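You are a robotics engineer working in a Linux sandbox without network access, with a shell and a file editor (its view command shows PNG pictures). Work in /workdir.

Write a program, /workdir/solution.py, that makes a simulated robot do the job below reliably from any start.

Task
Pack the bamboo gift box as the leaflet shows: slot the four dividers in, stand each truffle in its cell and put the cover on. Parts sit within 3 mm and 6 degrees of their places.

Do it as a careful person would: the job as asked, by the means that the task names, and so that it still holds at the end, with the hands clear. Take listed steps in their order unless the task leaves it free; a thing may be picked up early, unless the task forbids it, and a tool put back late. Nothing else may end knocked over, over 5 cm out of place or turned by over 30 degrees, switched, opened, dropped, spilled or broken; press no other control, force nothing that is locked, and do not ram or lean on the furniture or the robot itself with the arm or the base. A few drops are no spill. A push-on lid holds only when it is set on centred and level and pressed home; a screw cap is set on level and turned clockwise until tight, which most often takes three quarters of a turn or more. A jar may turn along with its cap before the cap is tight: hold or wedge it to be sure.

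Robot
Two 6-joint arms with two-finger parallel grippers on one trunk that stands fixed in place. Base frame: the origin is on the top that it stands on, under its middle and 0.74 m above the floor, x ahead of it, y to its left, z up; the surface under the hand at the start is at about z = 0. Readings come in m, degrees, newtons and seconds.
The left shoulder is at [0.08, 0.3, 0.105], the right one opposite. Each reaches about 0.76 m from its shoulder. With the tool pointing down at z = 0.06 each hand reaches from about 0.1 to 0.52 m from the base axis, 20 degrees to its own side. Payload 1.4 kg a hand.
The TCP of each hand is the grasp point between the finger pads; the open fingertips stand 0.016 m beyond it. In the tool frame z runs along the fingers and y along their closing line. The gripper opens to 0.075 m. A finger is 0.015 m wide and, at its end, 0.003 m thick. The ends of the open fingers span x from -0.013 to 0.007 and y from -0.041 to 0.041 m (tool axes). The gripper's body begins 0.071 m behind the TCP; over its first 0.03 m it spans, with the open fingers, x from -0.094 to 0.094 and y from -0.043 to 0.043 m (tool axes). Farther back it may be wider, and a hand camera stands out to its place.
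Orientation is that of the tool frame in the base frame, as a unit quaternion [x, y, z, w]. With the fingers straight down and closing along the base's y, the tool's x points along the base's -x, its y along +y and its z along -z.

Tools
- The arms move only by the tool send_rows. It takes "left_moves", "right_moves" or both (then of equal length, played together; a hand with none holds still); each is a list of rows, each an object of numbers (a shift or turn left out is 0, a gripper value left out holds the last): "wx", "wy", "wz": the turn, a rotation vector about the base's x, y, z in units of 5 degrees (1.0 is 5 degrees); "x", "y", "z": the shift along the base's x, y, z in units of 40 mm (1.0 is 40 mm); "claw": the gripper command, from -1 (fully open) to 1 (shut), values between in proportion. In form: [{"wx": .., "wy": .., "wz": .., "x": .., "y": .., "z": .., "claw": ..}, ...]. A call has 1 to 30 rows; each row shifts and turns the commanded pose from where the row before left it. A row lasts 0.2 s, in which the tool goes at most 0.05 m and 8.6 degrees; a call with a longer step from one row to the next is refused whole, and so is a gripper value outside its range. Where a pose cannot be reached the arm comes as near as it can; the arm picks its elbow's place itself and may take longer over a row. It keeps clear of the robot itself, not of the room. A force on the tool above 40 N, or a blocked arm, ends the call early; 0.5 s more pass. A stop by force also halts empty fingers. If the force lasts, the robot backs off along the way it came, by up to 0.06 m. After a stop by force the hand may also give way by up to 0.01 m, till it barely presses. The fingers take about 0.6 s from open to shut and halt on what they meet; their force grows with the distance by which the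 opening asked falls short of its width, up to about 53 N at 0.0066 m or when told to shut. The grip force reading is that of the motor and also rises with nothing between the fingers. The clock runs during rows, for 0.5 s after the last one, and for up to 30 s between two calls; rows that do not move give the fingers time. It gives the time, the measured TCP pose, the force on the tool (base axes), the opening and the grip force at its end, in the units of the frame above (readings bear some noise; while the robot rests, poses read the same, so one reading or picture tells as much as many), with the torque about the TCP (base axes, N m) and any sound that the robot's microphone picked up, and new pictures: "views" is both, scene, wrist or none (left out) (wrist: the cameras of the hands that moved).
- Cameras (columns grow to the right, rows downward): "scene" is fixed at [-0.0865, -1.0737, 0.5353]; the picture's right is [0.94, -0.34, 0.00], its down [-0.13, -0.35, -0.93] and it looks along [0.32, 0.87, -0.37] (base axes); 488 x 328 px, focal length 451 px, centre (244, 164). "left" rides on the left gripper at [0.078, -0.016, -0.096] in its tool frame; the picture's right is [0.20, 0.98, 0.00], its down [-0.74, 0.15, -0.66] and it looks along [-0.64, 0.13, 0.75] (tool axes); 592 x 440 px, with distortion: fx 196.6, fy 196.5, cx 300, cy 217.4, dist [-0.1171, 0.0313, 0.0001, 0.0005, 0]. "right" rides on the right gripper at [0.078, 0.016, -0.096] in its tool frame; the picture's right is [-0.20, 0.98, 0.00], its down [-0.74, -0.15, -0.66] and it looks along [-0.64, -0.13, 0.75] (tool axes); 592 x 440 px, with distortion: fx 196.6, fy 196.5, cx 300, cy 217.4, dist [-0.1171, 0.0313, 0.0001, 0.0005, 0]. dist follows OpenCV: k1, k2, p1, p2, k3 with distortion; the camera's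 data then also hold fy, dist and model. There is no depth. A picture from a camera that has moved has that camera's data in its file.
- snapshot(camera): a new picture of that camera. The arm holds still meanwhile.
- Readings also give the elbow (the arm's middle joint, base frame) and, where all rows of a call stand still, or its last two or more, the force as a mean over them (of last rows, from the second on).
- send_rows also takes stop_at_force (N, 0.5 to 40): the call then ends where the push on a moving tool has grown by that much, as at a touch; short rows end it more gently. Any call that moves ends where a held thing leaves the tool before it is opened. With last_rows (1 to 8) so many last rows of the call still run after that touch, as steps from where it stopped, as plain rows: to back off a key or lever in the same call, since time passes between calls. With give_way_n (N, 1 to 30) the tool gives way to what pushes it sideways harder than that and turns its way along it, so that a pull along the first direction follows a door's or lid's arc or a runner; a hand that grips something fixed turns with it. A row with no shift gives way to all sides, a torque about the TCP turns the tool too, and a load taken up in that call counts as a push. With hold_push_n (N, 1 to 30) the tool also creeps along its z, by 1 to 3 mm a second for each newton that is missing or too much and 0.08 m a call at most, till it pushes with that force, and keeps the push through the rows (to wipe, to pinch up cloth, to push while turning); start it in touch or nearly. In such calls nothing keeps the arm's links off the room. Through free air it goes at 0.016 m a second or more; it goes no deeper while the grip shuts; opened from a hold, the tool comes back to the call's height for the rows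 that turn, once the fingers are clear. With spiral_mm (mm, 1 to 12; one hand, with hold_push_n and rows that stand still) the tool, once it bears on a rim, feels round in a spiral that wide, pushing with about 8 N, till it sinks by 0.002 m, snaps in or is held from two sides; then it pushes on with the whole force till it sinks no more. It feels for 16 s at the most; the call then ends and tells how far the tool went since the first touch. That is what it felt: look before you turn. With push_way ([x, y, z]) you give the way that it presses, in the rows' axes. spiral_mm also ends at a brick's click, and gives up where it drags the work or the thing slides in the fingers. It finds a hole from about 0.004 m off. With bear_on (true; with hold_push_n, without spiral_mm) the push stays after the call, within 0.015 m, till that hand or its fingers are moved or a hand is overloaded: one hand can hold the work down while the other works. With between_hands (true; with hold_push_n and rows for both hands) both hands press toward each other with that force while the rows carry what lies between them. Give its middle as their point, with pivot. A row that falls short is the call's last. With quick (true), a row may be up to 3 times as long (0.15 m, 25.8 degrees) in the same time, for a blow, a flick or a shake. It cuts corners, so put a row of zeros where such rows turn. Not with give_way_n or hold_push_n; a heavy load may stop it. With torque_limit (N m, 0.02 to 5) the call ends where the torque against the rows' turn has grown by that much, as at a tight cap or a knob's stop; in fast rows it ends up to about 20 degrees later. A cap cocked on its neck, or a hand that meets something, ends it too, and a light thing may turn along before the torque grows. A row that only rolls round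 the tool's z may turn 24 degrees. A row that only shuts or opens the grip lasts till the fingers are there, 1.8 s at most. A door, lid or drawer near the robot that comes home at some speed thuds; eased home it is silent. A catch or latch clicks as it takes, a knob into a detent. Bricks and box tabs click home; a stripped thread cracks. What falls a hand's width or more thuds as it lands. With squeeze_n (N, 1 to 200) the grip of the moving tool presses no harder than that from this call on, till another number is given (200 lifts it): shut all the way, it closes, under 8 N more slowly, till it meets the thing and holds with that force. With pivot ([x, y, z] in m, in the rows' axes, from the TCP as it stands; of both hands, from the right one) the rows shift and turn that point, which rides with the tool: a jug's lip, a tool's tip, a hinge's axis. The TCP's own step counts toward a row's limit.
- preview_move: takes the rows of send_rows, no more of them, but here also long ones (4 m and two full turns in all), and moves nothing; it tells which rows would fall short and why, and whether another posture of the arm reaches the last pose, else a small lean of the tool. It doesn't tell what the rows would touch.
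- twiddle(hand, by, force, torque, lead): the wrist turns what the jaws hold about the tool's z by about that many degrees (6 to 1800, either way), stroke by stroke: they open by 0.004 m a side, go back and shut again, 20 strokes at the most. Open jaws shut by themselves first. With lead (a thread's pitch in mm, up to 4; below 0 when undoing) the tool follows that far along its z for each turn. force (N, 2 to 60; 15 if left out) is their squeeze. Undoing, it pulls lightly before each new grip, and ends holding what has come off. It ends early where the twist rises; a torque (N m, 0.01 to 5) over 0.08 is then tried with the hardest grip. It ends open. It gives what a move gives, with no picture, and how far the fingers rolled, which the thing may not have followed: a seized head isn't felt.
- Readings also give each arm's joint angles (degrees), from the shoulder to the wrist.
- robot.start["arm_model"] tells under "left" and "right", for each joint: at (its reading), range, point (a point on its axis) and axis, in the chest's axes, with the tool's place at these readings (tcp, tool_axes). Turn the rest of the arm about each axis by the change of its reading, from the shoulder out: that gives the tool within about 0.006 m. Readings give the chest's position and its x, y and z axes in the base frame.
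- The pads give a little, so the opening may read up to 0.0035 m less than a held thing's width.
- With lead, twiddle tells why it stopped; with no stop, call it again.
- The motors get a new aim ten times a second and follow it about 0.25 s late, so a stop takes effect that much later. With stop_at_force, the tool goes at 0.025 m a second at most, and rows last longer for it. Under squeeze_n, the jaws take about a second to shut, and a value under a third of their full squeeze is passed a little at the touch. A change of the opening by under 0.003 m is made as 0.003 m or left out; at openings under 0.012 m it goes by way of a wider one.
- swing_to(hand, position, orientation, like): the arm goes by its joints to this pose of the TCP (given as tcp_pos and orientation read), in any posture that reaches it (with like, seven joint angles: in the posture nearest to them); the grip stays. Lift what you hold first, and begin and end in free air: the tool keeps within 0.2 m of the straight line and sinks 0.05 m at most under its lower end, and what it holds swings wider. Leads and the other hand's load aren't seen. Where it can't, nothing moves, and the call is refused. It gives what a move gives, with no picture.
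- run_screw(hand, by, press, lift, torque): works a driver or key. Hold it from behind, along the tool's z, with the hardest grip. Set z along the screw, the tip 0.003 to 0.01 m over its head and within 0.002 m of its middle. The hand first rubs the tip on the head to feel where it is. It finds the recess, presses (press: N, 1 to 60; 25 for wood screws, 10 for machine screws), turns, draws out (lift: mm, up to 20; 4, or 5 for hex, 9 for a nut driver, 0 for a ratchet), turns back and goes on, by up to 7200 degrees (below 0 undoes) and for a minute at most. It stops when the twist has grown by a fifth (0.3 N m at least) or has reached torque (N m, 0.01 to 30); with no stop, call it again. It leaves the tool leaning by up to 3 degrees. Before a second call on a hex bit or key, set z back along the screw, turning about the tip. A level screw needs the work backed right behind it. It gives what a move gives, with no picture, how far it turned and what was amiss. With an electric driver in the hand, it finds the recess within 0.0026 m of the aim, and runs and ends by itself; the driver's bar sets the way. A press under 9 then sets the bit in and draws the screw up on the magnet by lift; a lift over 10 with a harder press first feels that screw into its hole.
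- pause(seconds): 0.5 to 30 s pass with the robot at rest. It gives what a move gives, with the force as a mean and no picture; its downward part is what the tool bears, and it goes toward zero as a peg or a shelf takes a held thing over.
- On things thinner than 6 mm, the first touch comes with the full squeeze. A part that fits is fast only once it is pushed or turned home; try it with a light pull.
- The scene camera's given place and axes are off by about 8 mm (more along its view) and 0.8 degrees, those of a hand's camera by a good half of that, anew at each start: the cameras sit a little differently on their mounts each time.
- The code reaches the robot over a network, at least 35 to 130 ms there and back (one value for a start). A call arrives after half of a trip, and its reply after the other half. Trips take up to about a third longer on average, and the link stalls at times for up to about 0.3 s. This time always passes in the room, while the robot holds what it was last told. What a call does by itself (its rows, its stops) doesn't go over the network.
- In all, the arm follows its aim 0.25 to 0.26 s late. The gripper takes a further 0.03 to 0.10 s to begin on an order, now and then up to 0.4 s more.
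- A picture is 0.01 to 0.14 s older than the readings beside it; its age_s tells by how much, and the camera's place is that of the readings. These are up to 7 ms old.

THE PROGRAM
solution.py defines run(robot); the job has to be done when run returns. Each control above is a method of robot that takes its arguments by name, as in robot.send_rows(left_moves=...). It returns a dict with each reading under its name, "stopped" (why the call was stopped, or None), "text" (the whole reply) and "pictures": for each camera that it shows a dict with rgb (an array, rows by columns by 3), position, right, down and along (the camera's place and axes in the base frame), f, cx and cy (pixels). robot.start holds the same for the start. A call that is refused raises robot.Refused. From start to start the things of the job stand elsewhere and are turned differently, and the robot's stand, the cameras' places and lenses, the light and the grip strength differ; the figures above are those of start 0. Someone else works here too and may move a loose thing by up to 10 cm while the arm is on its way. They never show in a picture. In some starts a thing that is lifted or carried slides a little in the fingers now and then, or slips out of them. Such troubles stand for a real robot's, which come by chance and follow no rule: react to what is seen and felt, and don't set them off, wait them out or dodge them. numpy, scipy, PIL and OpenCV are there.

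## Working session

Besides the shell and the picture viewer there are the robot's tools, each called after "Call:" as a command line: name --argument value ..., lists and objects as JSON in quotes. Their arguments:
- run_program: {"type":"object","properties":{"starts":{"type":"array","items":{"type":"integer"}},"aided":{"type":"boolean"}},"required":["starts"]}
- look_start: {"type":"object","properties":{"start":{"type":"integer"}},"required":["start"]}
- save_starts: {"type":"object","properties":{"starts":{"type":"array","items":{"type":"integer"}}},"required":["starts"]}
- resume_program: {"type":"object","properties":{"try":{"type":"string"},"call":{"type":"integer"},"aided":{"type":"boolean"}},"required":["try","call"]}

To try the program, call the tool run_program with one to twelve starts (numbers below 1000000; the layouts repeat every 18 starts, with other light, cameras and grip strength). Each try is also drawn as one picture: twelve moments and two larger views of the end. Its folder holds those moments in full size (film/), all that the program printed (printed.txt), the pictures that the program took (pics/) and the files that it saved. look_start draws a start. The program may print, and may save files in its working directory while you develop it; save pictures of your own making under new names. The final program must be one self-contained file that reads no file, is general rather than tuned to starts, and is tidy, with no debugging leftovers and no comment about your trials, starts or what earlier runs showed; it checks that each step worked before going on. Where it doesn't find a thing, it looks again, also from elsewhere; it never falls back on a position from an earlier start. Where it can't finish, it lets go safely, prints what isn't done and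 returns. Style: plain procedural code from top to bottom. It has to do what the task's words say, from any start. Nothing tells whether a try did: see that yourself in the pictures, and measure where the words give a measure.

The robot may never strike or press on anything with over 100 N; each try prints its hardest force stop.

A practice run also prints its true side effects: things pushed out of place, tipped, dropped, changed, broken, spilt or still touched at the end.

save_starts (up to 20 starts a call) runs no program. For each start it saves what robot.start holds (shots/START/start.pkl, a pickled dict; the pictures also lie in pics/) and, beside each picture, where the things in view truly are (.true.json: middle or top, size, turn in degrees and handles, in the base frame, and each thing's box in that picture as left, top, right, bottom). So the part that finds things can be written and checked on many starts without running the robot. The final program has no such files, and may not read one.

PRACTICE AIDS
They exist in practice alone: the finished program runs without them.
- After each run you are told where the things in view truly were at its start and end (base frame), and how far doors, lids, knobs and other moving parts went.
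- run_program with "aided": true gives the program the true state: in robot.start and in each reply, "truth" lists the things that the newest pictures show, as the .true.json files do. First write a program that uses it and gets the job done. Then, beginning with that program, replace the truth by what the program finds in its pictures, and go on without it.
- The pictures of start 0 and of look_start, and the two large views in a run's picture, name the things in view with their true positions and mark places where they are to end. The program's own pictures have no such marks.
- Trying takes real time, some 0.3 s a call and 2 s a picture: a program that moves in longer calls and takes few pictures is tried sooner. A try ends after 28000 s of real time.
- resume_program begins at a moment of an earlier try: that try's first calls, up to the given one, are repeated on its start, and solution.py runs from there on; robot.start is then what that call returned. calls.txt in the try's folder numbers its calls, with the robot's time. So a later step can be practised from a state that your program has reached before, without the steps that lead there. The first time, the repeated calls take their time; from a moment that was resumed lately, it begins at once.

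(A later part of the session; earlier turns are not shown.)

```bash
cd /workdir/dev && cat p/e_find.py p/f_truffle.py
```

```text
# ---------------------------------------------------------------- finding box, stand, cover, slate and leaflet

CELL = 3 * MM


def solids(name):
    """A thing's blocks, with all that stands in it by now."""
    if name in ("cover", "slate"):
        return COVER if name == "cover" else SLATE
    if name == "stand":
        return STAND + [strip_block(y, STAND_TOP - STRIP_HEIGHT) for y in WORLD["waiting"]]
    strips = [turned([strip_block((k % 2 - 0.5) * PITCH, FLOOR)], [k // 2])[0] for k in range(WORLD["slotted"])]
    places = [np.array(cell)[:, None] * PITCH / MM + (-12, 12) for cell in WORLD["filled"]]
    return BOX + strips + [block(x, y, (8, 34), OTHER) for x, y in places]


def evidence(name, colours):
    """From -1 to 1: how much colours look like that thing's."""
    warm, red = hues(colours)
    bright = colours.mean(-1)
    if name == "cover":
        return 2 * ramp(warm - 1.6 * red, 0.05, 0.3) * ramp(warm, 0.15, 0.4) * (bright > 0.12) - 1
    if name == "slate":
        return 2 * ramp(-warm, 0.1, 0.18) * ramp(bright, 1, 0.85) - 1
    if name == "leaflet":
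        return 2 * ramp(-warm, 0.04, 0.12) * ramp(bright, 0.7, 0.9) - 1
    return 2 * ramp(red, 0.1, 0.2) * ramp(warm, 0.2, 0.4) * (bright > 0.12) - 1


def template(name, yaw):
    """Weights for the evidence round a thing's middle (the leaflet: the middle of its foot), seen from above."""
    steps = np.arange(-85, 86) * CELL if name == "leaflet" else np.arange(-50, 51) * CELL
    x, y = (apply(shift(yaw=-yaw), np.stack(np.meshgrid(steps, steps, 0), -1))[:, :, 0, :2] / MM).transpose(2, 0, 1)
    side = np.maximum(abs(x), abs(y))
    if name == "box":
        inside, outside = side < 86, (side > 94) & (side < 112)
    elif name == "slate":
        inside, outside = side < 92, (side > 100) & (side < 125)
    elif name == "cover":
        inside, outside = abs(side - 82) < 4, abs(abs(side - 82) - 14) < 4
    elif name == "stand":
        inside = (abs(abs(x) - 50) < 7) & (abs(y) < 68) | (abs(x) < 50) & (abs(y) < 4)
        outside = (abs(abs(abs(x) - 50) - 22) < 9) & (abs(y) < 68) & (abs(y) > 12) | (abs(x) < 60) & (abs(abs(y) - 84) < 8)
    else:
        inside = (x > 0) & (x < 15) & (abs(y) < 210)
        outside = (x < 0) & (x > -20) & (abs(y) < 240) | (x > 0) & (x < 15) & (abs(abs(y) - 228) < 14)
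    return (inside / inside.sum() - outside / outside.sum()).astype(np.float32) / 2


def search(name, pictures):
    """The likeliest places (score, x, y, yaw) of a thing in pictures."""
    height = {"box": 17 * MM, "stand": 15 * MM, "cover": COVER_TOP, "slate": SLATE_TOP, "leaflet": 0}[name]
    total = count = 0
    for picture in pictures:
        camera = camera_of(picture)
        colours, good, places = from_above(picture, camera, height, (0.35, 0), 0.66, CELL)
        weight = good / norm(places - camera[:3, 3], axis=-1) ** 4
        total, count = total + weight * evidence(name, colours), count + weight
    seen = (total / (count + 10)).astype(np.float32)
    yaws = {"stand": np.arange(0, 180, 5), "leaflet": np.arange(-45, 46, 2)}.get(name, np.arange(0, 90, 4)) * DEG
    scores = np.array([cv2.filter2D(seen, -1, template(name, yaw), borderType=cv2.BORDER_CONSTANT) for yaw in yaws])
    best, found = scores.max(0), []
    for _ in range(3):
        at = np.unravel_index(best.argmax(), best.shape)
        found.append((best[at], *places[at][:2], yaws[scores[:, at[0], at[1]].argmax()]))
        best[norm(places - places[at], axis=-1) < 0.03] = -1
    return found


def sight(picture, name, spread=None):
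    """Fits a thing near where it is expected; if it is there, the filter learns from that."""
    guess, slope = expect(picture, name)
    expected = slope @ WORLD["spread"] @ slope.T
    seen, support, weight = track(picture, guess, solids(name), 2 * expected if spread is None else spread(guess, expected))
    if support < (0.3 if name == "box" and WORLD["cover"] == "on" else 0.5):
        return False
    surprise = untwist(inv(guess) @ seen)
    if surprise @ inv(expected + inv(weight + np.eye(6))) @ surprise > 25:
        loosen(name, 20 * MM, 10 * DEG)
    learn(picture, name, seen, weight)
    return True


def spread_after_search(guess, expected):
    """A search fixes the thing's turn and the line of sight to it."""
    way = inv(guess)[:3, 3] / norm(guess[:3, 3])
    known = np.diag([0, 0, 0, 0, 0, (4 * DEG) ** -2])
    known[:3, :3] = (np.eye(3) - np.outer(way, way)) / (7 * MM) ** 2
    return inv(inv(2 * expected) + known)


def discover(pictures, name):
    """Looks for a thing anywhere in these pictures."""
    state, spread, where = WORLD["state"], WORLD["spread"], PLACES[name]
    candidates = [(*found, k) for k, one in enumerate(pictures) for found in search(name, [one])]
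    for score, x, y, yaw, k in sorted(candidates, reverse=True)[:4]:
        WORLD["state"], WORLD["spread"] = state.copy(), spread.copy()
        WORLD["state"][where] = x, y, state[where][2] + wrap(yaw - state[where][2], np.pi / (1 if name == "stand" else 2))
        WORLD["spread"][where] = WORLD["spread"][:, where] = 0
        loosen(name, 0.1, 0.5)
        if score > 0.12 and sight(pictures[k], name, spread_after_search):
            WORLD["found"].add(name)
            return True
    WORLD["state"], WORLD["spread"] = state, spread
    return False


def shown(picture, name):
    """The share of a thing that should be in the picture and near enough."""
    points = apply(expect(picture, name)[0], outline(np.array(solids(name)), 20 * MM)[0])
    return np.mean(in_view(picture, points)[1] & (norm(points, axis=1) < 0.42))


def study(pictures, name):
    """Learns a thing's place, and the arm's errors, from all pictures that show it."""
    pictures = sorted(pictures, key=lambda one: -shown(one, name))
    if not (name in WORLD["found"] and sight(pictures[0], name)) and not discover(pictures, name):
        return False
    for picture in sorted(pictures, key=lambda one: -shown(one, name))[1:]:
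        if shown(picture, name) > 0.45:
            renew_play(picture["hand"])
            sight(picture, name)
    return True


def look_about(hand):
    """A picture; where it shows the box or the slate, the arm's errors are learnt anew from them."""
    picture = look(hand)
    for name in ("box", "slate"):
        if name in WORLD["found"] and shown(picture, name) > 0.35:
            loosen(name, 0.3 * MM, 0.1 * DEG)
            sight(picture, name)
    return picture


def leaflet_at(x, y, yaw):
    """The leaflet leans back; its z runs up the sheet from the middle of its foot."""
    return shift(x, y, 0, yaw) @ twist([0, 0, 0, 0, 25 * DEG, 0])


def behind_leaflet(eye, points):
    eye, points = apply(inv(WORLD["leaflet"]), eye), apply(inv(WORLD["leaflet"]), points)
    crossing = eye + (points - eye) * np.clip(eye[0] / (eye[0] - points[..., :1] + 1e-9), 0, 1)
    return (points[..., 0] > -8 * MM) & (np.abs(crossing[..., 1]) < 0.225)
# ---------------------------------------------------------------- seeing truffles
# A truffle is a dict of its kind, its middle and its axis (from foot to top).

KINDS = ("pink", "white", "dark")
HALF_HEIGHT, DOT = 14 * MM, 13.2 * MM
PROFILE = np.array([(12, -14), (13, -2), (12.3, 5), (11.2, 8.8), (8.6, 11.5), (4.5, 13.1), (2, 13.8)]) * MM
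SKIN = np.array([(r * np.cos(a), r * np.sin(a), z) for r, z in PROFILE for a in np.arange(36) * 10 * DEG])
UP = np.array([0, 0, 1.0])
GRAIN, PATCH = 0.5 * MM, 76


def axis_for(tilt, yaw):
    return np.array([np.sin(tilt) * np.cos(yaw), np.sin(tilt) * np.sin(yaw), np.cos(tilt)])


LYING = [axis_for(tilt * DEG, yaw * DEG) for tilt, step in ((86, 15), (110, 20), (134, 30)) for yaw in range(0, 360, step)]


def tilt_of(axis):
    return np.arccos(np.clip(axis[2], -1, 1))


def is_lying(axis):
    return tilt_of(axis) > 50 * DEG


def along(axis, position):
    """A pose whose z runs along the axis and whose y is level."""
    return shift(*position, np.arctan2(axis[1], axis[0])) @ twist([0, 0, 0, 0, tilt_of(axis), 0])


def blur(image, mm):
    return cv2.GaussianBlur(image.astype(np.float32), (0, 0), mm)


def ring_mean(image, inner, outer):
    steps = np.arange(-int(outer), int(outer) + 1)
    radius = np.hypot(*np.meshgrid(steps, steps))
    ring = ((radius >= inner) & (radius <= outer)).astype(np.float32)
    return cv2.filter2D(image.astype(np.float32), -1, ring / ring.sum())


def body_evidence(kind, colours):
    """From 0 to 1: how much colours look like that chocolate."""
    (warm, red), bright = hues(colours), colours.mean(-1)
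    if kind == "pink":
        return ramp(red, 0.15, 0.3) * ramp(red - warm, -0.05, 0.1)
    if kind == "dark":
        return ramp(bright, 0.55, 0.4) * ramp(warm, -0.15, -0.02) * ramp(warm - red, 0.3, 0.15) * ramp(red, 0.01, 0.06)
    return ramp(bright, 0.2, 0.42) * ramp(warm + 0.25 * ramp(bright, 1, 1.15), -0.06, 0.03) * ramp(red, 0.14, 0.07)


def dot_tone(kind, colours):
    """A tone in which the dot on that chocolate stands out, and how much the hue is like the dot's (0 to 1)."""
    (warm, red), green = hues(colours), np.log(colours[..., 1] + 0.03)
    if kind == "pink":
        return -2 * red, ramp(red, 0.19, 0.11) * ramp(warm, -0.22, -0.12)
    if kind == "dark":
        return green, ramp(warm - red, 0.1, 0.28)
    return -0.7 * green, ramp(red, 0.06, 0.16)


def dot_evidence(kind, colours, per_mm):
    """From 0 to 1: how much each place looks like the dot, which stands out on nearly all sides."""
    tone, hue = dot_tone(kind, blur(colours, per_mm))
    steps = [(round(5 * per_mm * np.cos(a)), round(5 * per_mm * np.sin(a))) for a in np.arange(8) * 45 * DEG]
    return hue * ramp(tone - np.sort([np.roll(tone, step, (0, 1)) for step in steps], 0)[-3], 0.1, 0.4)


def patch_at(picture, point):
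    """The picture as a camera would take it that looks straight at the point."""
    camera = camera_of(picture)
    distance = norm(point - camera[:3, 3])
    view = along((point - camera[:3, 3]) / distance, camera[:3, 3])
    steps = np.arange(-PATCH, PATCH + 1) * GRAIN
    pixels, good = in_view(picture, apply(inv(camera) @ view, np.stack(np.meshgrid(steps, steps, distance), -1)[:, :, 0]))
    colours = np.maximum(cv2.remap(picture["image"], pixels.astype(np.float32), None, cv2.INTER_CUBIC), 0)
    smooth = blur(colours, 0.7)
    mixed = np.dstack([smooth.mean(2), 1.5 * (smooth[..., 0] - smooth[..., 2]), 1.5 * (smooth[..., 0] - smooth[..., 1])])
    change = np.stack(np.gradient(mixed, axis=(1, 0)), -1) * distance / picture["f"] / GRAIN
    return dict(view=view, distance=distance, colours=colours, good=good, change=change, level=smooth.mean(2) + 0.2)


def in_patch(patch, points):
    points = apply(inv(patch["view"]), points)
    return points[..., :2] / points[..., 2:] * patch["distance"] / GRAIN + PATCH


def contour(patch, middle, axis):
    """Points along a truffle's outline in the patch, and their outward normals."""
    hull = cv2.convexHull(in_patch(patch, apply(along(axis, middle), SKIN)).astype(np.float32))[:, 0]
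    hull = np.vstack([hull, hull[:1]])
    length = np.r_[0, np.cumsum(norm(np.diff(hull, axis=0), axis=1))]
    points = np.transpose([np.interp(np.arange(48) / 48 * length[-1], length, column) for column in hull.T])
    normals = (np.roll(points, -1, 0) - np.roll(points, 1, 0))[:, ::-1] * [1, -1]
    return points, normals / norm(normals, axis=1, keepdims=True)


def facing(patch, axis):
    return -axis @ patch["view"][:3, 2]


def match_truffle(patch, kind, middle, axes, reach):
    """The best (score, middle, axis) among these axes and all places across the view within reach of the middle."""
    reach, ways = int(reach / GRAIN), np.array([(np.cos(a), np.sin(a)) for a in np.arange(12) * 15 * DEG])
    steps = norm(patch["change"] @ ways.T, axis=2) / patch["level"][..., None]
    edges = np.where(patch["good"][..., None], ramp(steps - np.roll(steps, 6, 2), 0.008, 0.06), 0.25)
    edges = [blur(cv2.dilate(edges[..., k], np.ones((2, 2))), 1) for k in range(12)]
    body = blur(np.where(patch["good"], body_evidence(kind, patch["colours"]), 0.3), 1)
    dot = cv2.dilate(dot_evidence(kind, patch["colours"], MM / GRAIN) * patch["good"], np.ones((3, 3)))

    def mean_at(images, points):
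        corners = np.clip(np.round(points).astype(int) - reach, 0, 2 * (PATCH - reach))
        return np.mean([image[v:v + 2 * reach + 1, u:u + 2 * reach + 1] for image, (u, v) in zip(images, corners)], 0)

    found = []
    for axis in axes:
        points, normals = contour(patch, middle, axis)
        turns = np.round(np.arctan2(normals[:, 1], normals[:, 0]) / (15 * DEG)).astype(int) % 12
        score = mean_at([edges[turn] for turn in turns], points) + 0.1 * (axis[2] == 1) - 0.03 * (axis[2] < 0)
        score += 0.5 * (mean_at([body] * 24, (points - 7 * normals)[::2]) - mean_at([body] * 24, (points + 7 * normals)[::2]))
        shows, must_show = ramp(facing(patch, axis), -0.1, 0.3), ramp(facing(patch, axis), 0.6, 0.75)
        dotted = mean_at([dot], [in_patch(patch, middle + DOT * axis)])
        score += 0.5 * shows * dotted + 0.15 * (1 - shows) - 0.25 * must_show * ramp(dotted, 0.5, 0.1)
        v, u = np.unravel_index(score.argmax(), score.shape)
        found.append((score[v, u], middle + patch["view"][:3, :2] @ [u - reach, v - reach] * GRAIN, axis))
    return max(found, key=lambda one: one[0])


def dot_in(patch, kind, guess, reach=4 * MM):
    """The middle of the dot in the patch near a guessed point, or None."""
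    places = np.stack(np.meshgrid(*[np.arange(2 * PATCH + 1)] * 2), -1)
    near = patch["good"] & (norm(places - in_patch(patch, guess), axis=2) * GRAIN < reach)
    fits = dot_evidence(kind, patch["colours"], MM / GRAIN) * near
    if fits.max() < 0.4:
        return None
    at, tone = places.reshape(-1, 2)[blur(fits, 2).argmax()], dot_tone(kind, patch["colours"])[0]
    for _ in range(3):
        radius = norm(places - at, axis=2) * GRAIN / MM
        ground, top = np.median(tone[(radius > 4.5) & (radius < 6)]), np.median(tone[radius < 2.5])
        share = ramp((tone - ground) / max(top - ground, 0.01), 0.35, 0.65) * (radius < 4.7)
        at = np.average(places.reshape(-1, 2), 0, share.ravel() + 1e-9)
    return at


def at_height(patch, pixel, height):
    """The point of that height which shows at a pixel of the patch."""
    eye, way = patch["view"][:3, 3], patch["view"][:3, :3] @ np.r_[(pixel - PATCH) * GRAIN, patch["distance"]]
    return eye + way * (height - eye[2]) / way[2]


def in_box(point):
    return np.abs(apply(inv(place_of("box")), point)[:2]).max() < 78 * MM


def off_slate(point):
    """How far a point lies outside the slate, and in which direction."""
    local = apply(inv(place_of("slate")), point)[:2]
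    out = np.sign(local) * np.maximum(np.abs(local) - SLATE_HALF, 0)
    return norm(out) if "slate" in WORLD["found"] else np.inf, np.arctan2(out[1], out[0]) + yaw_of(place_of("slate"))


def ways_to_tilt(point):
    """With its foot partly on the slate, a truffle tilts away from that."""
    distance, outward = off_slate(point)
    return [axis_for(20 * DEG, outward)] if 3 * MM < distance < 22 * MM else []


def ways_to_rest(point):
    return [UP] + LYING + ways_to_tilt(point)


def resting(patch, middle, axis):
    """The point on the line of sight to a truffle's middle where it rests on the box, the table, the slate or its edge."""
    pixel = in_patch(patch, middle)
    on_slate = off_slate(at_height(patch, pixel, HALF_HEIGHT + SLATE_TOP / 2))[0] < 6 * MM
    ground = FLOOR if in_box(middle) else SLATE_TOP * (0.5 if 0.5 < axis[2] < 1 else on_slate)
    return at_height(patch, pixel, ground + (13 * MM if is_lying(axis) else HALF_HEIGHT))


def refine_truffle(patch, middle, axis, dot, turn):
    """Fits the middle, at its height, and the axis, within about that turn, to the outline and the dot."""
    start, x, offsets = along(axis, middle), np.zeros(5), np.arange(-4, 4.1, 0.5)
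    pixel = patch["distance"] / 0.15

    def pose_for(x):
        return start @ twist(np.r_[x, 0])

    for _ in range(3):
        points, normals = contour(patch, pose_for(x)[:3, 3], pose_for(x)[:3, 2])
        across = points[:, None] + normals[:, None] * offsets[:, None]
        change = sample(patch["change"].reshape(*patch["good"].shape, 6), across).reshape(48, -1, 3, 2)
        steps = norm(np.einsum("nkcd,nd->nkc", change, normals), axis=2)
        rows, at = np.arange(48), 1 + (steps * np.exp(-offsets ** 2 / 24))[:, 1:-1].argmax(1)
        low, top, high = (steps[rows, at + k] for k in (-1, 0, 1))
        found = offsets[at] + np.clip(0.25 * (low - high) / np.minimum(low - 2 * top + high, -1e-9), -0.5, 0.5)
        level, good = sample(np.dstack([patch["level"], patch["good"]]), across).transpose(2, 0, 1)
        weights = ramp(top / level[:, 8], 0.01, 0.08) * (good.min(1) > 0.9) / pixel

        def supports(x):
            return (in_patch(patch, apply(pose_for(x), SKIN)) @ normals.T).max(0)

        def misses(x):
            pose = pose_for(x)
            spot = [] if dot is None else (in_patch(patch, pose[:3, 3] + DOT * pose[:3, 2]) - dot) / (0.3 * pixel)
            return np.r_[(supports(x) - wanted) * weights / 1.2, spot, (pose[2, 3] - middle[2]) / (0.2 * MM), x[3:] / turn]

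        wanted = supports(x) + found
        x = least_squares(misses, x, loss="soft_l1", f_scale=0.7, x_scale=[MM] * 3 + [0.1] * 2, max_nfev=8).x
    return pose_for(x)[:3, 3], pose_for(x)[:3, 2]


def see_truffle(picture, kind, near, reach=16 * MM, known=None):
    """The truffle of that kind near a place, or None. Its axis may be known already."""
    patch = patch_at(picture, near)
    score, middle, axis = match_truffle(patch, kind, near, ways_to_rest(near) if known is None else [known], reach)
    if score < 0.55:
        return None
    middle = resting(patch, middle, axis)
    patch = patch_at(picture, middle)
    _, middle, axis = match_truffle(patch, kind, middle, ways_to_rest(middle) if known is None else [known], 5 * MM)
    middle = resting(patch, middle, axis)
    dot = dot_in(patch, kind, middle + DOT * axis) if facing(patch, axis) > 0.35 else None
    if known is None and not is_lying(axis):
        for tilted in ways_to_tilt(middle):
            middle, free = refine_truffle(patch, middle, UP, dot, 40 * DEG)
            axis = tilted if free[:2] @ tilted[:2] > 0.4 * tilted[:2] @ tilted[:2] else UP
            middle = resting(patch, middle, axis)
    if axis[2] == 1 and dot is not None:
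        middle = at_height(patch, dot, middle[2] + DOT) - DOT * UP
    elif axis[2] == 1 or known is not None:
        middle = refine_truffle(patch, middle, axis, dot, 0.5 * DEG)[0]
    else:
        middle, axis = refine_truffle(patch, middle, axis, dot, (20 if is_lying(axis) else 4) * DEG)
    points, normals = contour(patch, middle, axis)
    inner = sample(np.dstack([body_evidence(kind, patch["colours"]) * patch["good"], patch["good"]]), points - 8 * normals)
    score = match_truffle(patch, kind, middle, [axis], 1.5 * MM)[0]
    if score < 0.8 or inner[:, 0].sum() < 0.3 * inner[:, 1].sum() + 1:
        return None
    return dict(kind=kind, middle=middle, axis=axis, score=score)


def truffle_hints(picture):
    """Places in a picture that look somewhat like a truffle: (strength, kind, place)."""
    camera = camera_of(picture)
    colours, good, places = from_above(picture, camera, 20 * MM, camera[:2, 3], 0.3, 1.5 * MM)
    distance = norm(places - camera[:3, 3], axis=-1)
    good &= (distance < 0.38) & ~behind_leaflet(camera[:3, 3], places)
    good &= (norm(places[..., :2], axis=-1) > 0.06) & (places[..., 0] > 0.02)
    good &= np.abs(apply(inv(place_of("cover")), places)[..., :2]).max(-1) > 0.095
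    good &= np.abs(apply(inv(place_of("stand")), places)[..., :2]).max(-1) > 0.078
    hints = []
    for kind in KINDS:
        body = body_evidence(kind, colours) * good
        strength = ring_mean(body, 0, 6) - 1.3 * ring_mean(body, 14, 18)
        if kind == "white":
            strength = np.maximum(0.6 * strength, 1.2 * dot_evidence(kind, colours, 1 / 1.5) * (ring_mean(colours.mean(2), 4, 6) > 0.5))
        strength = blur(strength * good, 1)
        peaks = (strength == cv2.dilate(strength, np.ones((17, 17)))) & (strength > 0.25)
        hints += [(value - far, kind, place - 3 * MM * UP)
                  for value, far, place in zip(strength[peaks], distance[peaks], places[peaks])]
    return hints


def spot_truffles(pictures):
    """All truffles that the pictures show, the surest first."""
    found = []
    hints = [(*hint, picture) for picture in pictures for hint in truffle_hints(picture)]
    for _, kind, place, picture in sorted(hints, key=lambda hint: -hint[0])[:150]:
        if any(norm(place - one["middle"]) < 22 * MM and one["score"] > 1.6 for one in found):
            continue
        truffle = see_truffle(picture, kind, place)
        if truffle and truffle["score"] > 1:
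            rivals = [one for one in found if norm((truffle["middle"] - one["middle"])[:2]) < 21 * MM]
            if all(one["score"] < truffle["score"] for one in rivals):
                found = [one for one in found if not any(one is rival for rival in rivals)] + [truffle]
    return sorted(found, key=lambda one: -one["score"])
```

```bash
cd /workdir/dev && cat p/g_go.py p/h_plan.py p/i_strip.py
```

```text
# ---------------------------------------------------------------- getting about

HIGH, INNER = 0.09, 0.28
LOOKOUTS = {"left": [(0.4, 15), (0.4, -20), (0.4, -58), (0.2, -85), (0.2, -42), (0.2, 5)],
            "right": [(0.4, -25), (0.4, 5), (0.4, 35), (0.4, 65), (0.19, 75), (0.19, 35), (0.19, -5), (0.19, -50)]}


def hand_points(poses, width):
    """Points on the outside of the fingers, the gripper's body and the wrist, for a tool pose or a list of them."""
    points = [(x, y, z) for x in (-94, 0, 94) for y in (-65, 0, 65) for z in (-100, -180)]
    points += [(x, y, -65) for x in (-94, -70, -47, 0, 47, 70, 94) for y in range(-60, 61, 20)]
    for z in (16, 13, 10, 7, 4, 0, -5, -12, -20, -32, -48):
        back, thick = (np.interp(-z, (-16, 4, 24, 48), sizes) for sizes in ((-7, -27, -47, -94), (3, 10, 17, 29)))
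        points += [(x, side * (width / MM / 2 + y), z) for x in np.linspace(back, 6, 4 + (z < -10) * 2)
                   for y in (0, thick) for side in (-1, 1)]
    return np.array(points) * MM @ poses[..., :3, :3].swapaxes(-1, -2) + poses[..., None, :3, 3]


def gap_to(blocks, place, points):
    points, blocks = apply(inv(place), points)[..., None, :], np.array(blocks)
    return np.maximum(blocks[:, :3] - points, points - blocks[:, 3:6]).max(-1).min(-1)


def leaflet_gap(points):
    return gap_to([block((-12, 200), (-225, 225), (-100, 320), OTHER)], WORLD["leaflet"], points)


def around(hand, radius, bearing, height):
    """The tool pointing down at that distance and bearing from the arm's base."""
    x, y = ARMS[hand]["base"][:2] + radius * np.array([np.cos(bearing), np.sin(bearing)])
    return pointing((x, y, height), bearing)


def radius_of(hand, point):
    return norm(point[..., :2] - ARMS[hand]["base"][:2], axis=-1)


def nearer_hand(point):
    return min(HANDS, key=lambda hand: radius_of(hand, point))


def raised(pose, height):
    return shift(z=max(0, height - pose[2, 3])) @ pose


def drawn_in(hand, pose):
    outward = (pose[:3, 3] - ARMS[hand]["base"])[:2]
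    return shift(*outward * min(0, INNER / norm(outward) - 1)) @ pose


def rise(hand, height=HIGH):
    tool = tool_pose(hand)
    if tool[2, 3] < height - 0.01:
        move(hand, eased(hand, raised(tool, height)), stride=20 * MM)


def swing(hand, goal, height):
    """Goes over everything to a place above the goal; by way of the inside where the leaflet is near the way."""
    rise(hand, height)
    stops = [eased(hand, raised(goal, height))]
    poses = way_to(hand, ARMS[hand]["angles"], solve(hand, stops[0])[0][0], 15 * MM)
    gaps = leaflet_gap(hand_points(poses, ARMS[hand]["width"])).min(1)
    if gaps.min() < min(35 * MM, gaps[0], gaps[-1]) - 8 * MM:
        stops[:0] = [eased(hand, drawn_in(hand, pose)) for pose in (tool_pose(hand), stops[0])]
    for stop in stops:
        if not move(hand, stop):
            raise Trouble("the %s arm was stopped on its way" % hand)


def park(hand):
    if not ARMS[hand].get("parked"):
        swing(hand, around(hand, 0.25, np.sign(ARMS[hand]["base"][1]) * 50 * DEG, 0.12), HIGH)
        ARMS[hand]["parked"] = True


def travel(hand, goal, height=HIGH):
    """Goes to a place above the goal, with the other arm out of the way."""
    park(HANDS[hand == "left"])
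    ARMS[hand]["parked"] = False
    swing(hand, goal, height)


def look_out(hand, radius, bearing, height):
    """Goes to look down from that place, or from as far out toward it as the leaflet leaves room."""
    while radius > 0.2 and leaflet_gap(hand_points(around(hand, radius, bearing, height), 75 * MM)).min() < 10 * MM:
        radius -= 0.01
    travel(hand, around(hand, radius, bearing, height))


def survey(hand):
    """Pictures of all the table within the arm's reach, each time from somewhat other places."""
    arm, pictures = ARMS[hand], []
    arm["surveys"] = arm.get("surveys", -1) + 1
    aside = np.sign(arm["base"][1]) * (0, 16, 8)[arm["surveys"] % 3]
    for radius, bearing in LOOKOUTS[hand]:
        look_out(hand, radius, (bearing + aside) * DEG, 0.13)
        pictures.append(look(hand))
    return pictures


def locate(hand, name):
    """Takes a picture and brings the thing's place up to date."""
    loosen(name, 0.7 * MM, 0.3 * DEG)
    picture = look(hand)
    if not (sight(picture, name) or discover([picture], name)):
        raise Trouble("the %s is not to be seen" % name)
    return picture


def visit(hand, name):
    """Looks at a thing from above; if it isn't there, looks for it all over the table."""
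    for _ in range(3):
        place = place_of(name)[:3, 3]
        look_out(hand, np.clip(radius_of(hand, place), 0.2, 0.42), bearing_of(hand, place), 0.125)
        try:
            picture = locate(hand, name)
        except Trouble:
            discover(survey(hand), name)
            continue
        if norm(place_of(name)[:3, 3] - place) < 0.03:
            return picture
    raise Trouble("the %s is not to be found" % name)


def close_in(hand, name, relative, within, stride=15 * MM):
    """Moves to a pose given in a thing's frame, looking and correcting till the tool is there."""
    for _ in range(5):
        before = place_of(name)
        if not move(hand, before @ relative, within, stride):
            raise Trouble("the %s hand met something" % hand)
        picture = locate(hand, name)
        if norm((place_of(name) - before)[:3, 3]) > 15 * MM or abs(yaw_of(inv(before) @ place_of(name))) > 12 * DEG:
            raise Trouble("the %s has moved" % name)
        if off_by(hand, place_of(name) @ relative) < within or presses(hand):
            break
    if off_by(hand, place_of(name) @ relative) > within + 3 * MM:
        raise Trouble("the %s hand doesn't get to its place at the %s" % (hand, name))
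    return picture


# ---------------------------------------------------------------- holding

def take(hand, what, sizes, squeeze, width=0):
    """Shuts the fingers, no farther than that width, on a thing whose size lies between the two given."""
    WORLD["taken"] = dict(hand=hand, what=what, sizes=sizes, pose=tool_pose(hand))
    grip(hand, width, squeeze_n=squeeze)


def holding():
    """Whether the fingers bear on the thing that they took; a low reading of their force is taken again."""
    taken = WORLD["taken"]
    for _ in range(3 if taken else 0):
        arm = ARMS[taken["hand"]]
        if taken["sizes"][0] < arm["width"] < taken["sizes"][1] and arm["force"] > 0.6:
            return True
        send(taken["hand"], [{"x": 0.0}])
    return False


def check_hold():
    if not holding():
        raise Trouble("the %s isn't between the fingers" % WORLD["taken"]["what"])


def let_go(hand, width):
    grip(hand, width)
    WORLD["taken"] = None


def insist(step, hand, height=HIGH):
    """Tries a step at the box up to three times, as long as the hand holds its thing."""
    for tries_left in (2, 1, 0):
        try:
            return step()
        except Trouble as trouble:
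            if not (tries_left and holding()):
                raise
            print("Trying again, as", trouble)
            rise(hand, height)
            visit(hand, "box")


def give_back():
    """Sets a thing that is still in the fingers down where it was taken, and lifts the hands clear."""
    taken = WORLD["taken"]
    if holding():
        if off_by(taken["hand"], taken["pose"]) > 10 * MM:
            travel(taken["hand"], taken["pose"], max(HIGH, taken["pose"][2, 3] + 0.06))
            move(taken["hand"], eased(taken["hand"], shift(z=25 * MM) @ taken["pose"]), MM)
            move(taken["hand"], shift(z=8 * MM) @ taken["pose"], MM, 6 * MM)
        move(taken["hand"], shift(z=MM) @ taken["pose"], stride=4 * MM)
    if taken:
        let_go(taken["hand"], max(15 * MM, ARMS[taken["hand"]]["width"] + 8 * MM))
    for hand in HANDS:
        rise(hand)
# ---------------------------------------------------------------- choosing how to take a thing and set it down

def room_at(points, but=None):
    """How far points are from all that stands on the table, but for one thing."""
    gaps = [norm(points[..., :2], axis=-1) - np.where(points[..., 2] < 0.06, 0.062, 0.045),
            leaflet_gap(points), gap_to(solids("box"), place_of("box"), points), gap_to(SLATE, place_of("slate"), points)]
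    if but != "stand":
        gaps.append(gap_to([block((-78, 78), (-72, 72), (0, 32 if WORLD["waiting"] else 22), OTHER)], place_of("stand"), points))
    if but != "cover":
        gaps.append(gap_to([block((-88, 88), (-88, 88), (0, 44), OTHER), block((-14, 14), (-14, 14), (0, 64), OTHER)],
                           place_of("cover"), points))
    gaps += [norm(points - one["middle"], axis=-1) - 18 * MM for one in WORLD["loose"] if one is not but]
    return np.min(gaps, 0)


def awkwardness(hand, poses, way, width, but=None, floor=0.0):
    """A cost for each tool pose, which is come at from the pose that way(poses) gives; infinite where it can't be done."""
    poses = np.array(poses)
    angles, margin = solve(hand, poses)
    margin = np.minimum(margin, solve(hand, way(poses))[1])
    cost, fit = np.full(len(poses), np.inf), margin > 2 * DEG
    if fit.any():
        points = hand_points(np.array([poses[fit], way(poses[fit])]), width)
        room = np.minimum(room_at(points, but), points[..., 2] - floor).min((0, 2))
        cost[fit] = (np.arccos(np.clip(-poses[fit, 2, 2], -1, 1)) / (20 * DEG) + np.abs(angles[fit, 5]) / (180 * DEG)
                     + 2 * ramp(margin[fit], 12 * DEG, 0) + ramp(radius_of(hand, poses[fit, :3, 3]), 0.4, 0.5)
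                     + 2 * ramp(room, 8 * MM, 0) + 10 * ramp(room, 0, -2 * MM))
        cost[fit] = np.where(room > -2 * MM, cost[fit], np.inf)
    return cost


def from_over(poses):
    return shift(z=28 * MM) @ poses


def from_behind(poses):
    return poses @ shift(z=-35 * MM)


def can_get_to(hand, goal):
    """Asks the robot whether the arm gets there, and a little lower, without meeting the robot itself."""
    park(HANDS[hand == "left"])
    arm = ARMS[hand]
    poses = way_to(hand, arm["angles"], solve(hand, shift(z=-5 * MM) @ goal)[0][0] + arm["sag"], 35 * MM)[::-4][::-1]
    rows = rows_along(np.concatenate([[links(hand, arm["aim"], true=False)[-1]], poses]))
    return "last pose" not in WORLD["robot"].preview_move(**{hand + "_moves": rows})["text"]


def easiest(costs, what):
    """Where in an array of costs the least one lies."""
    costs = np.array(costs)
    if not np.isfinite(costs.min()):
        raise Trouble("there is no way to " + what)
    return np.unravel_index(costs.argmin(), costs.shape)
# ---------------------------------------------------------------- the dividers
# A divider's frame lies in the middle of its top edge, with x along it.

STRIP_LEANS = np.array([0, 10, 20, 30]) * DEG
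JIGGLE = np.array([(0, 0, 18), (0.8, 0.5, 17.2), (-0.8, -0.5, 16.5), (1.5, -0.6, 15.8), (-1.5, 0.6, 15.1),
                   (2, 0, 14.4), (-1.5, 0, 13.6), (0.5, -0.8, 12.6), (0, 0.6, 11.4)]) * MM
JIGGLE_HOME = np.array([(0.8, -0.4, 8), (-0.8, 0.4, 6), (0, 0, 3), (0, 0, -0.5)]) * MM


def strip_hold(lean):
    return pointing((-3 * MM, 0, -12 * MM), 0, lean) @ shift(z=-16 * MM)


def either_end(seat):
    return np.array([seat, seat @ shift(yaw=np.pi)])


def strip_costs(hand, name, seat, hold):
    return awkwardness(hand, place_of(name) @ either_end(seat) @ hold, from_over, 12 * MM, name)


def notch_evidence(picture, y):
    """How much the top edge of a divider in the stand differs from itself where its notches would be."""
    points = [[(side * (PITCH / 2 + step) + x, y, STAND_TOP) for x in (-MM, 0, MM)] for step in (-9 * MM, 0, 9 * MM) for side in (-1, 1)]
    pixels, good = in_view(picture, apply(expect(picture, "stand")[0], points))
    inner, notch, outer = np.log(sample(picture["image"], pixels).mean(1) + 0.03).reshape(3, 2, 3)
    good = good.reshape(3, 2, 3).all((0, 2))
    return np.minimum(norm(notch - inner, axis=1), norm(notch - outer, axis=1)) @ good / max(good.sum(), 1)


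def held_strip(picture, hold):
    """The tool's pose in the frame of the divider that it holds over the box, where its near end shows against the wood."""
    camera, cell = hold @ ARMS[picture["hand"]]["eye"], 0.25 * MM
    colours, _, places = from_above(picture, camera, 0, (-STRIP_HALF, 0), 30 * MM, cell)
    corners = np.array([(x, y, z) for x in (-STRIP_HALF, 0) for y in (-1.5 * MM, 1.5 * MM) for z in (0, -STRIP_HEIGHT)])
    corners += (camera[:3, 3] - corners) * corners[:, 2:] / (corners[:, 2:] - camera[2, 3])
    hull = cv2.convexHull(((corners - places[0, 0])[:, :2] / cell).round().astype(np.int32))
    shape = blur(cv2.fillConvexPoly(np.zeros(colours.shape[:2], np.uint8), hull, 1), 2)
    warm, red = hues(colours[84:157])
    fits = cv2.matchTemplate(ramp(red, 0.2, 0.07) * ramp(warm, 0.03, 0.12), shape[96:145, 96:168], cv2.TM_CCOEFF_NORMED)
    if fits.max() < 0.55:
        raise Trouble("the divider isn't to be seen in the hand")
    aside, along_it = (np.unravel_index(fits.argmax(), fits.shape) - np.array([12, 96])) * cell
    return shift(-along_it, -0.5 * aside, 0, 0.35 * aside / STRIP_HALF) @ hold


def strip_rise(picture, seat):
    """How far a divider's pale top edge stands above its seat, toward either end."""
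    heights, pose = np.arange(-12, 26, 0.5) * MM, expect(picture, "box")[0] @ seat
    points = [[[((x + step) * MM, 0, z) for step in range(-8, 9, 2)] for z in heights] for x in (-44, 44)]
    wood = ramp(hues(sample(picture["image"], project(picture, apply(pose, points))))[1], 0, 0.2).mean(2)
    steps, eye = gaussian_filter1d(wood, 3, order=1, mode="nearest"), inv(pose)[:3, 3]
    if steps.max(1).min() < 0.015:
        raise Trouble("a divider is neither in the stand nor in its slots")
    return heights[steps.argmax(1)] - 1.5 * MM * eye[2] / abs(eye[1])


def view_strip(hand, seat):
    """Looks at a divider in the box from the side."""
    views = np.array([seat @ pointing((0, 0, 60 * MM), yaw * DEG) for yaw in (70, 90, 110, -70, -90, -110)])
    views = np.array([eased(hand, view) for view in place_of("box") @ views])
    travel(hand, views[easiest(awkwardness(hand, views, np.copy, 15 * MM), "look at the divider")], 0.08)
    return locate(hand, "box")


def lift_strip(hand, name, rest, seat):
    """Takes a divider from the stand or the box, and gives the tool's pose in its frame."""
    lean, end = easiest([strip_costs(hand, name, rest, hold) + strip_costs(hand, "box", seat, hold).min()
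                         for hold in map(strip_hold, STRIP_LEANS)], "carry a divider to its slots")
    hold = strip_hold(STRIP_LEANS[lean])
    grasp = either_end(rest)[end] @ hold
    travel(hand, place_of(name) @ grasp)
    grip(hand, 19 * MM)
    close_in(hand, name, shift(z=22 * MM) @ grasp, 1.5 * MM)
    close_in(hand, name, grasp, MM, 6 * MM)
    take(hand, "divider", (1.2 * MM, 4.5 * MM), 200)
    check_hold()
    move(hand, shift(z=15 * MM) @ tool_pose(hand), stride=6 * MM)
    loosen(name, 2 * MM, DEG)
    rise(hand)
    check_hold()
    return hold


def level_strip(hand, goal):
    """A divider that caught on a wall has turned in the fingers; pressed on the walls beside its slots, it comes level."""
    move(hand, shift(z=34 * MM) @ goal, stride=6 * MM)
    aside = shift(*12 * MM * goal[:3, 1])
    for height in (34, 24, 20, 17, 15, 13, 11):
        if height > 16 or not presses(hand):
            move(hand, shift(z=height * MM) @ aside @ goal, stride=4 * MM)


def slot_in(hand, seat, hold):
    """Lowers the divider that the hand holds into its slots in the box, jiggling it as its ends enter them."""
    seat = either_end(seat)[easiest(strip_costs(hand, "box", seat, hold), "reach the divider's slots")]
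    travel(hand, place_of("box") @ seat @ hold)
    locate(hand, "box")
    hold = held_strip(close_in(hand, "box", seat @ shift(z=36 * MM) @ hold, 1.5 * MM), hold)
    close_in(hand, "box", seat @ shift(z=21 * MM) @ hold, 0.8 * MM, 6 * MM)
    for offset in JIGGLE:
        move(hand, place_of("box") @ seat @ shift(*offset) @ hold, stride=3 * MM)
    check_hold()
    close_in(hand, "box", seat @ shift(z=10 * MM) @ hold, 1.5 * MM, 4 * MM)
    for offset in JIGGLE_HOME:
        if not presses(hand):
            move(hand, place_of("box") @ seat @ shift(*offset) @ hold, stride=3 * MM)
    if (tool_pose(hand) - seat @ hold)[2, 3] > 4 * MM:
        level_strip(hand, place_of("box") @ seat @ hold)
        raise Trouble("the divider doesn't go down into its slots")
    let_go(hand, 15 * MM)
    move(hand, shift(z=25 * MM) @ tool_pose(hand), stride=6 * MM)
    loosen("box", 2 * MM, DEG)


def put_divider():
    """The first two dividers go in with their notches up, the other two across them."""
    k, hand = WORLD["slotted"], nearer_hand(place_of("stand")[:3, 3])
    seat = shift(yaw=k // 2 * np.pi / 2) @ shift(0, (k % 2 - 0.5) * PITCH, RIM)
    if len(WORLD["waiting"]) + k == len(STAND_SLOTS):
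        picture = visit(hand, "stand")
        y = max(WORLD["waiting"], key=lambda y: notch_evidence(picture, y))
        hold = lift_strip(hand, "stand", shift(0, y, STAND_TOP), seat)
        WORLD["waiting"].remove(y)
        try:
            insist(lambda: slot_in(hand, seat, hold), hand)
        except Trouble:
            WORLD["waiting"] += [y] * holding()
            raise
    for allowed in (2.5 * MM, 3.5 * MM, 5 * MM):
        rise_now = strip_rise(view_strip(hand, seat), seat).mean()
        if rise_now < allowed:
            WORLD["slotted"] += 1
            return
        hold = lift_strip(hand, "box", shift(z=rise_now) @ seat, seat)
        insist(lambda: slot_in(hand, seat, hold), hand)
```

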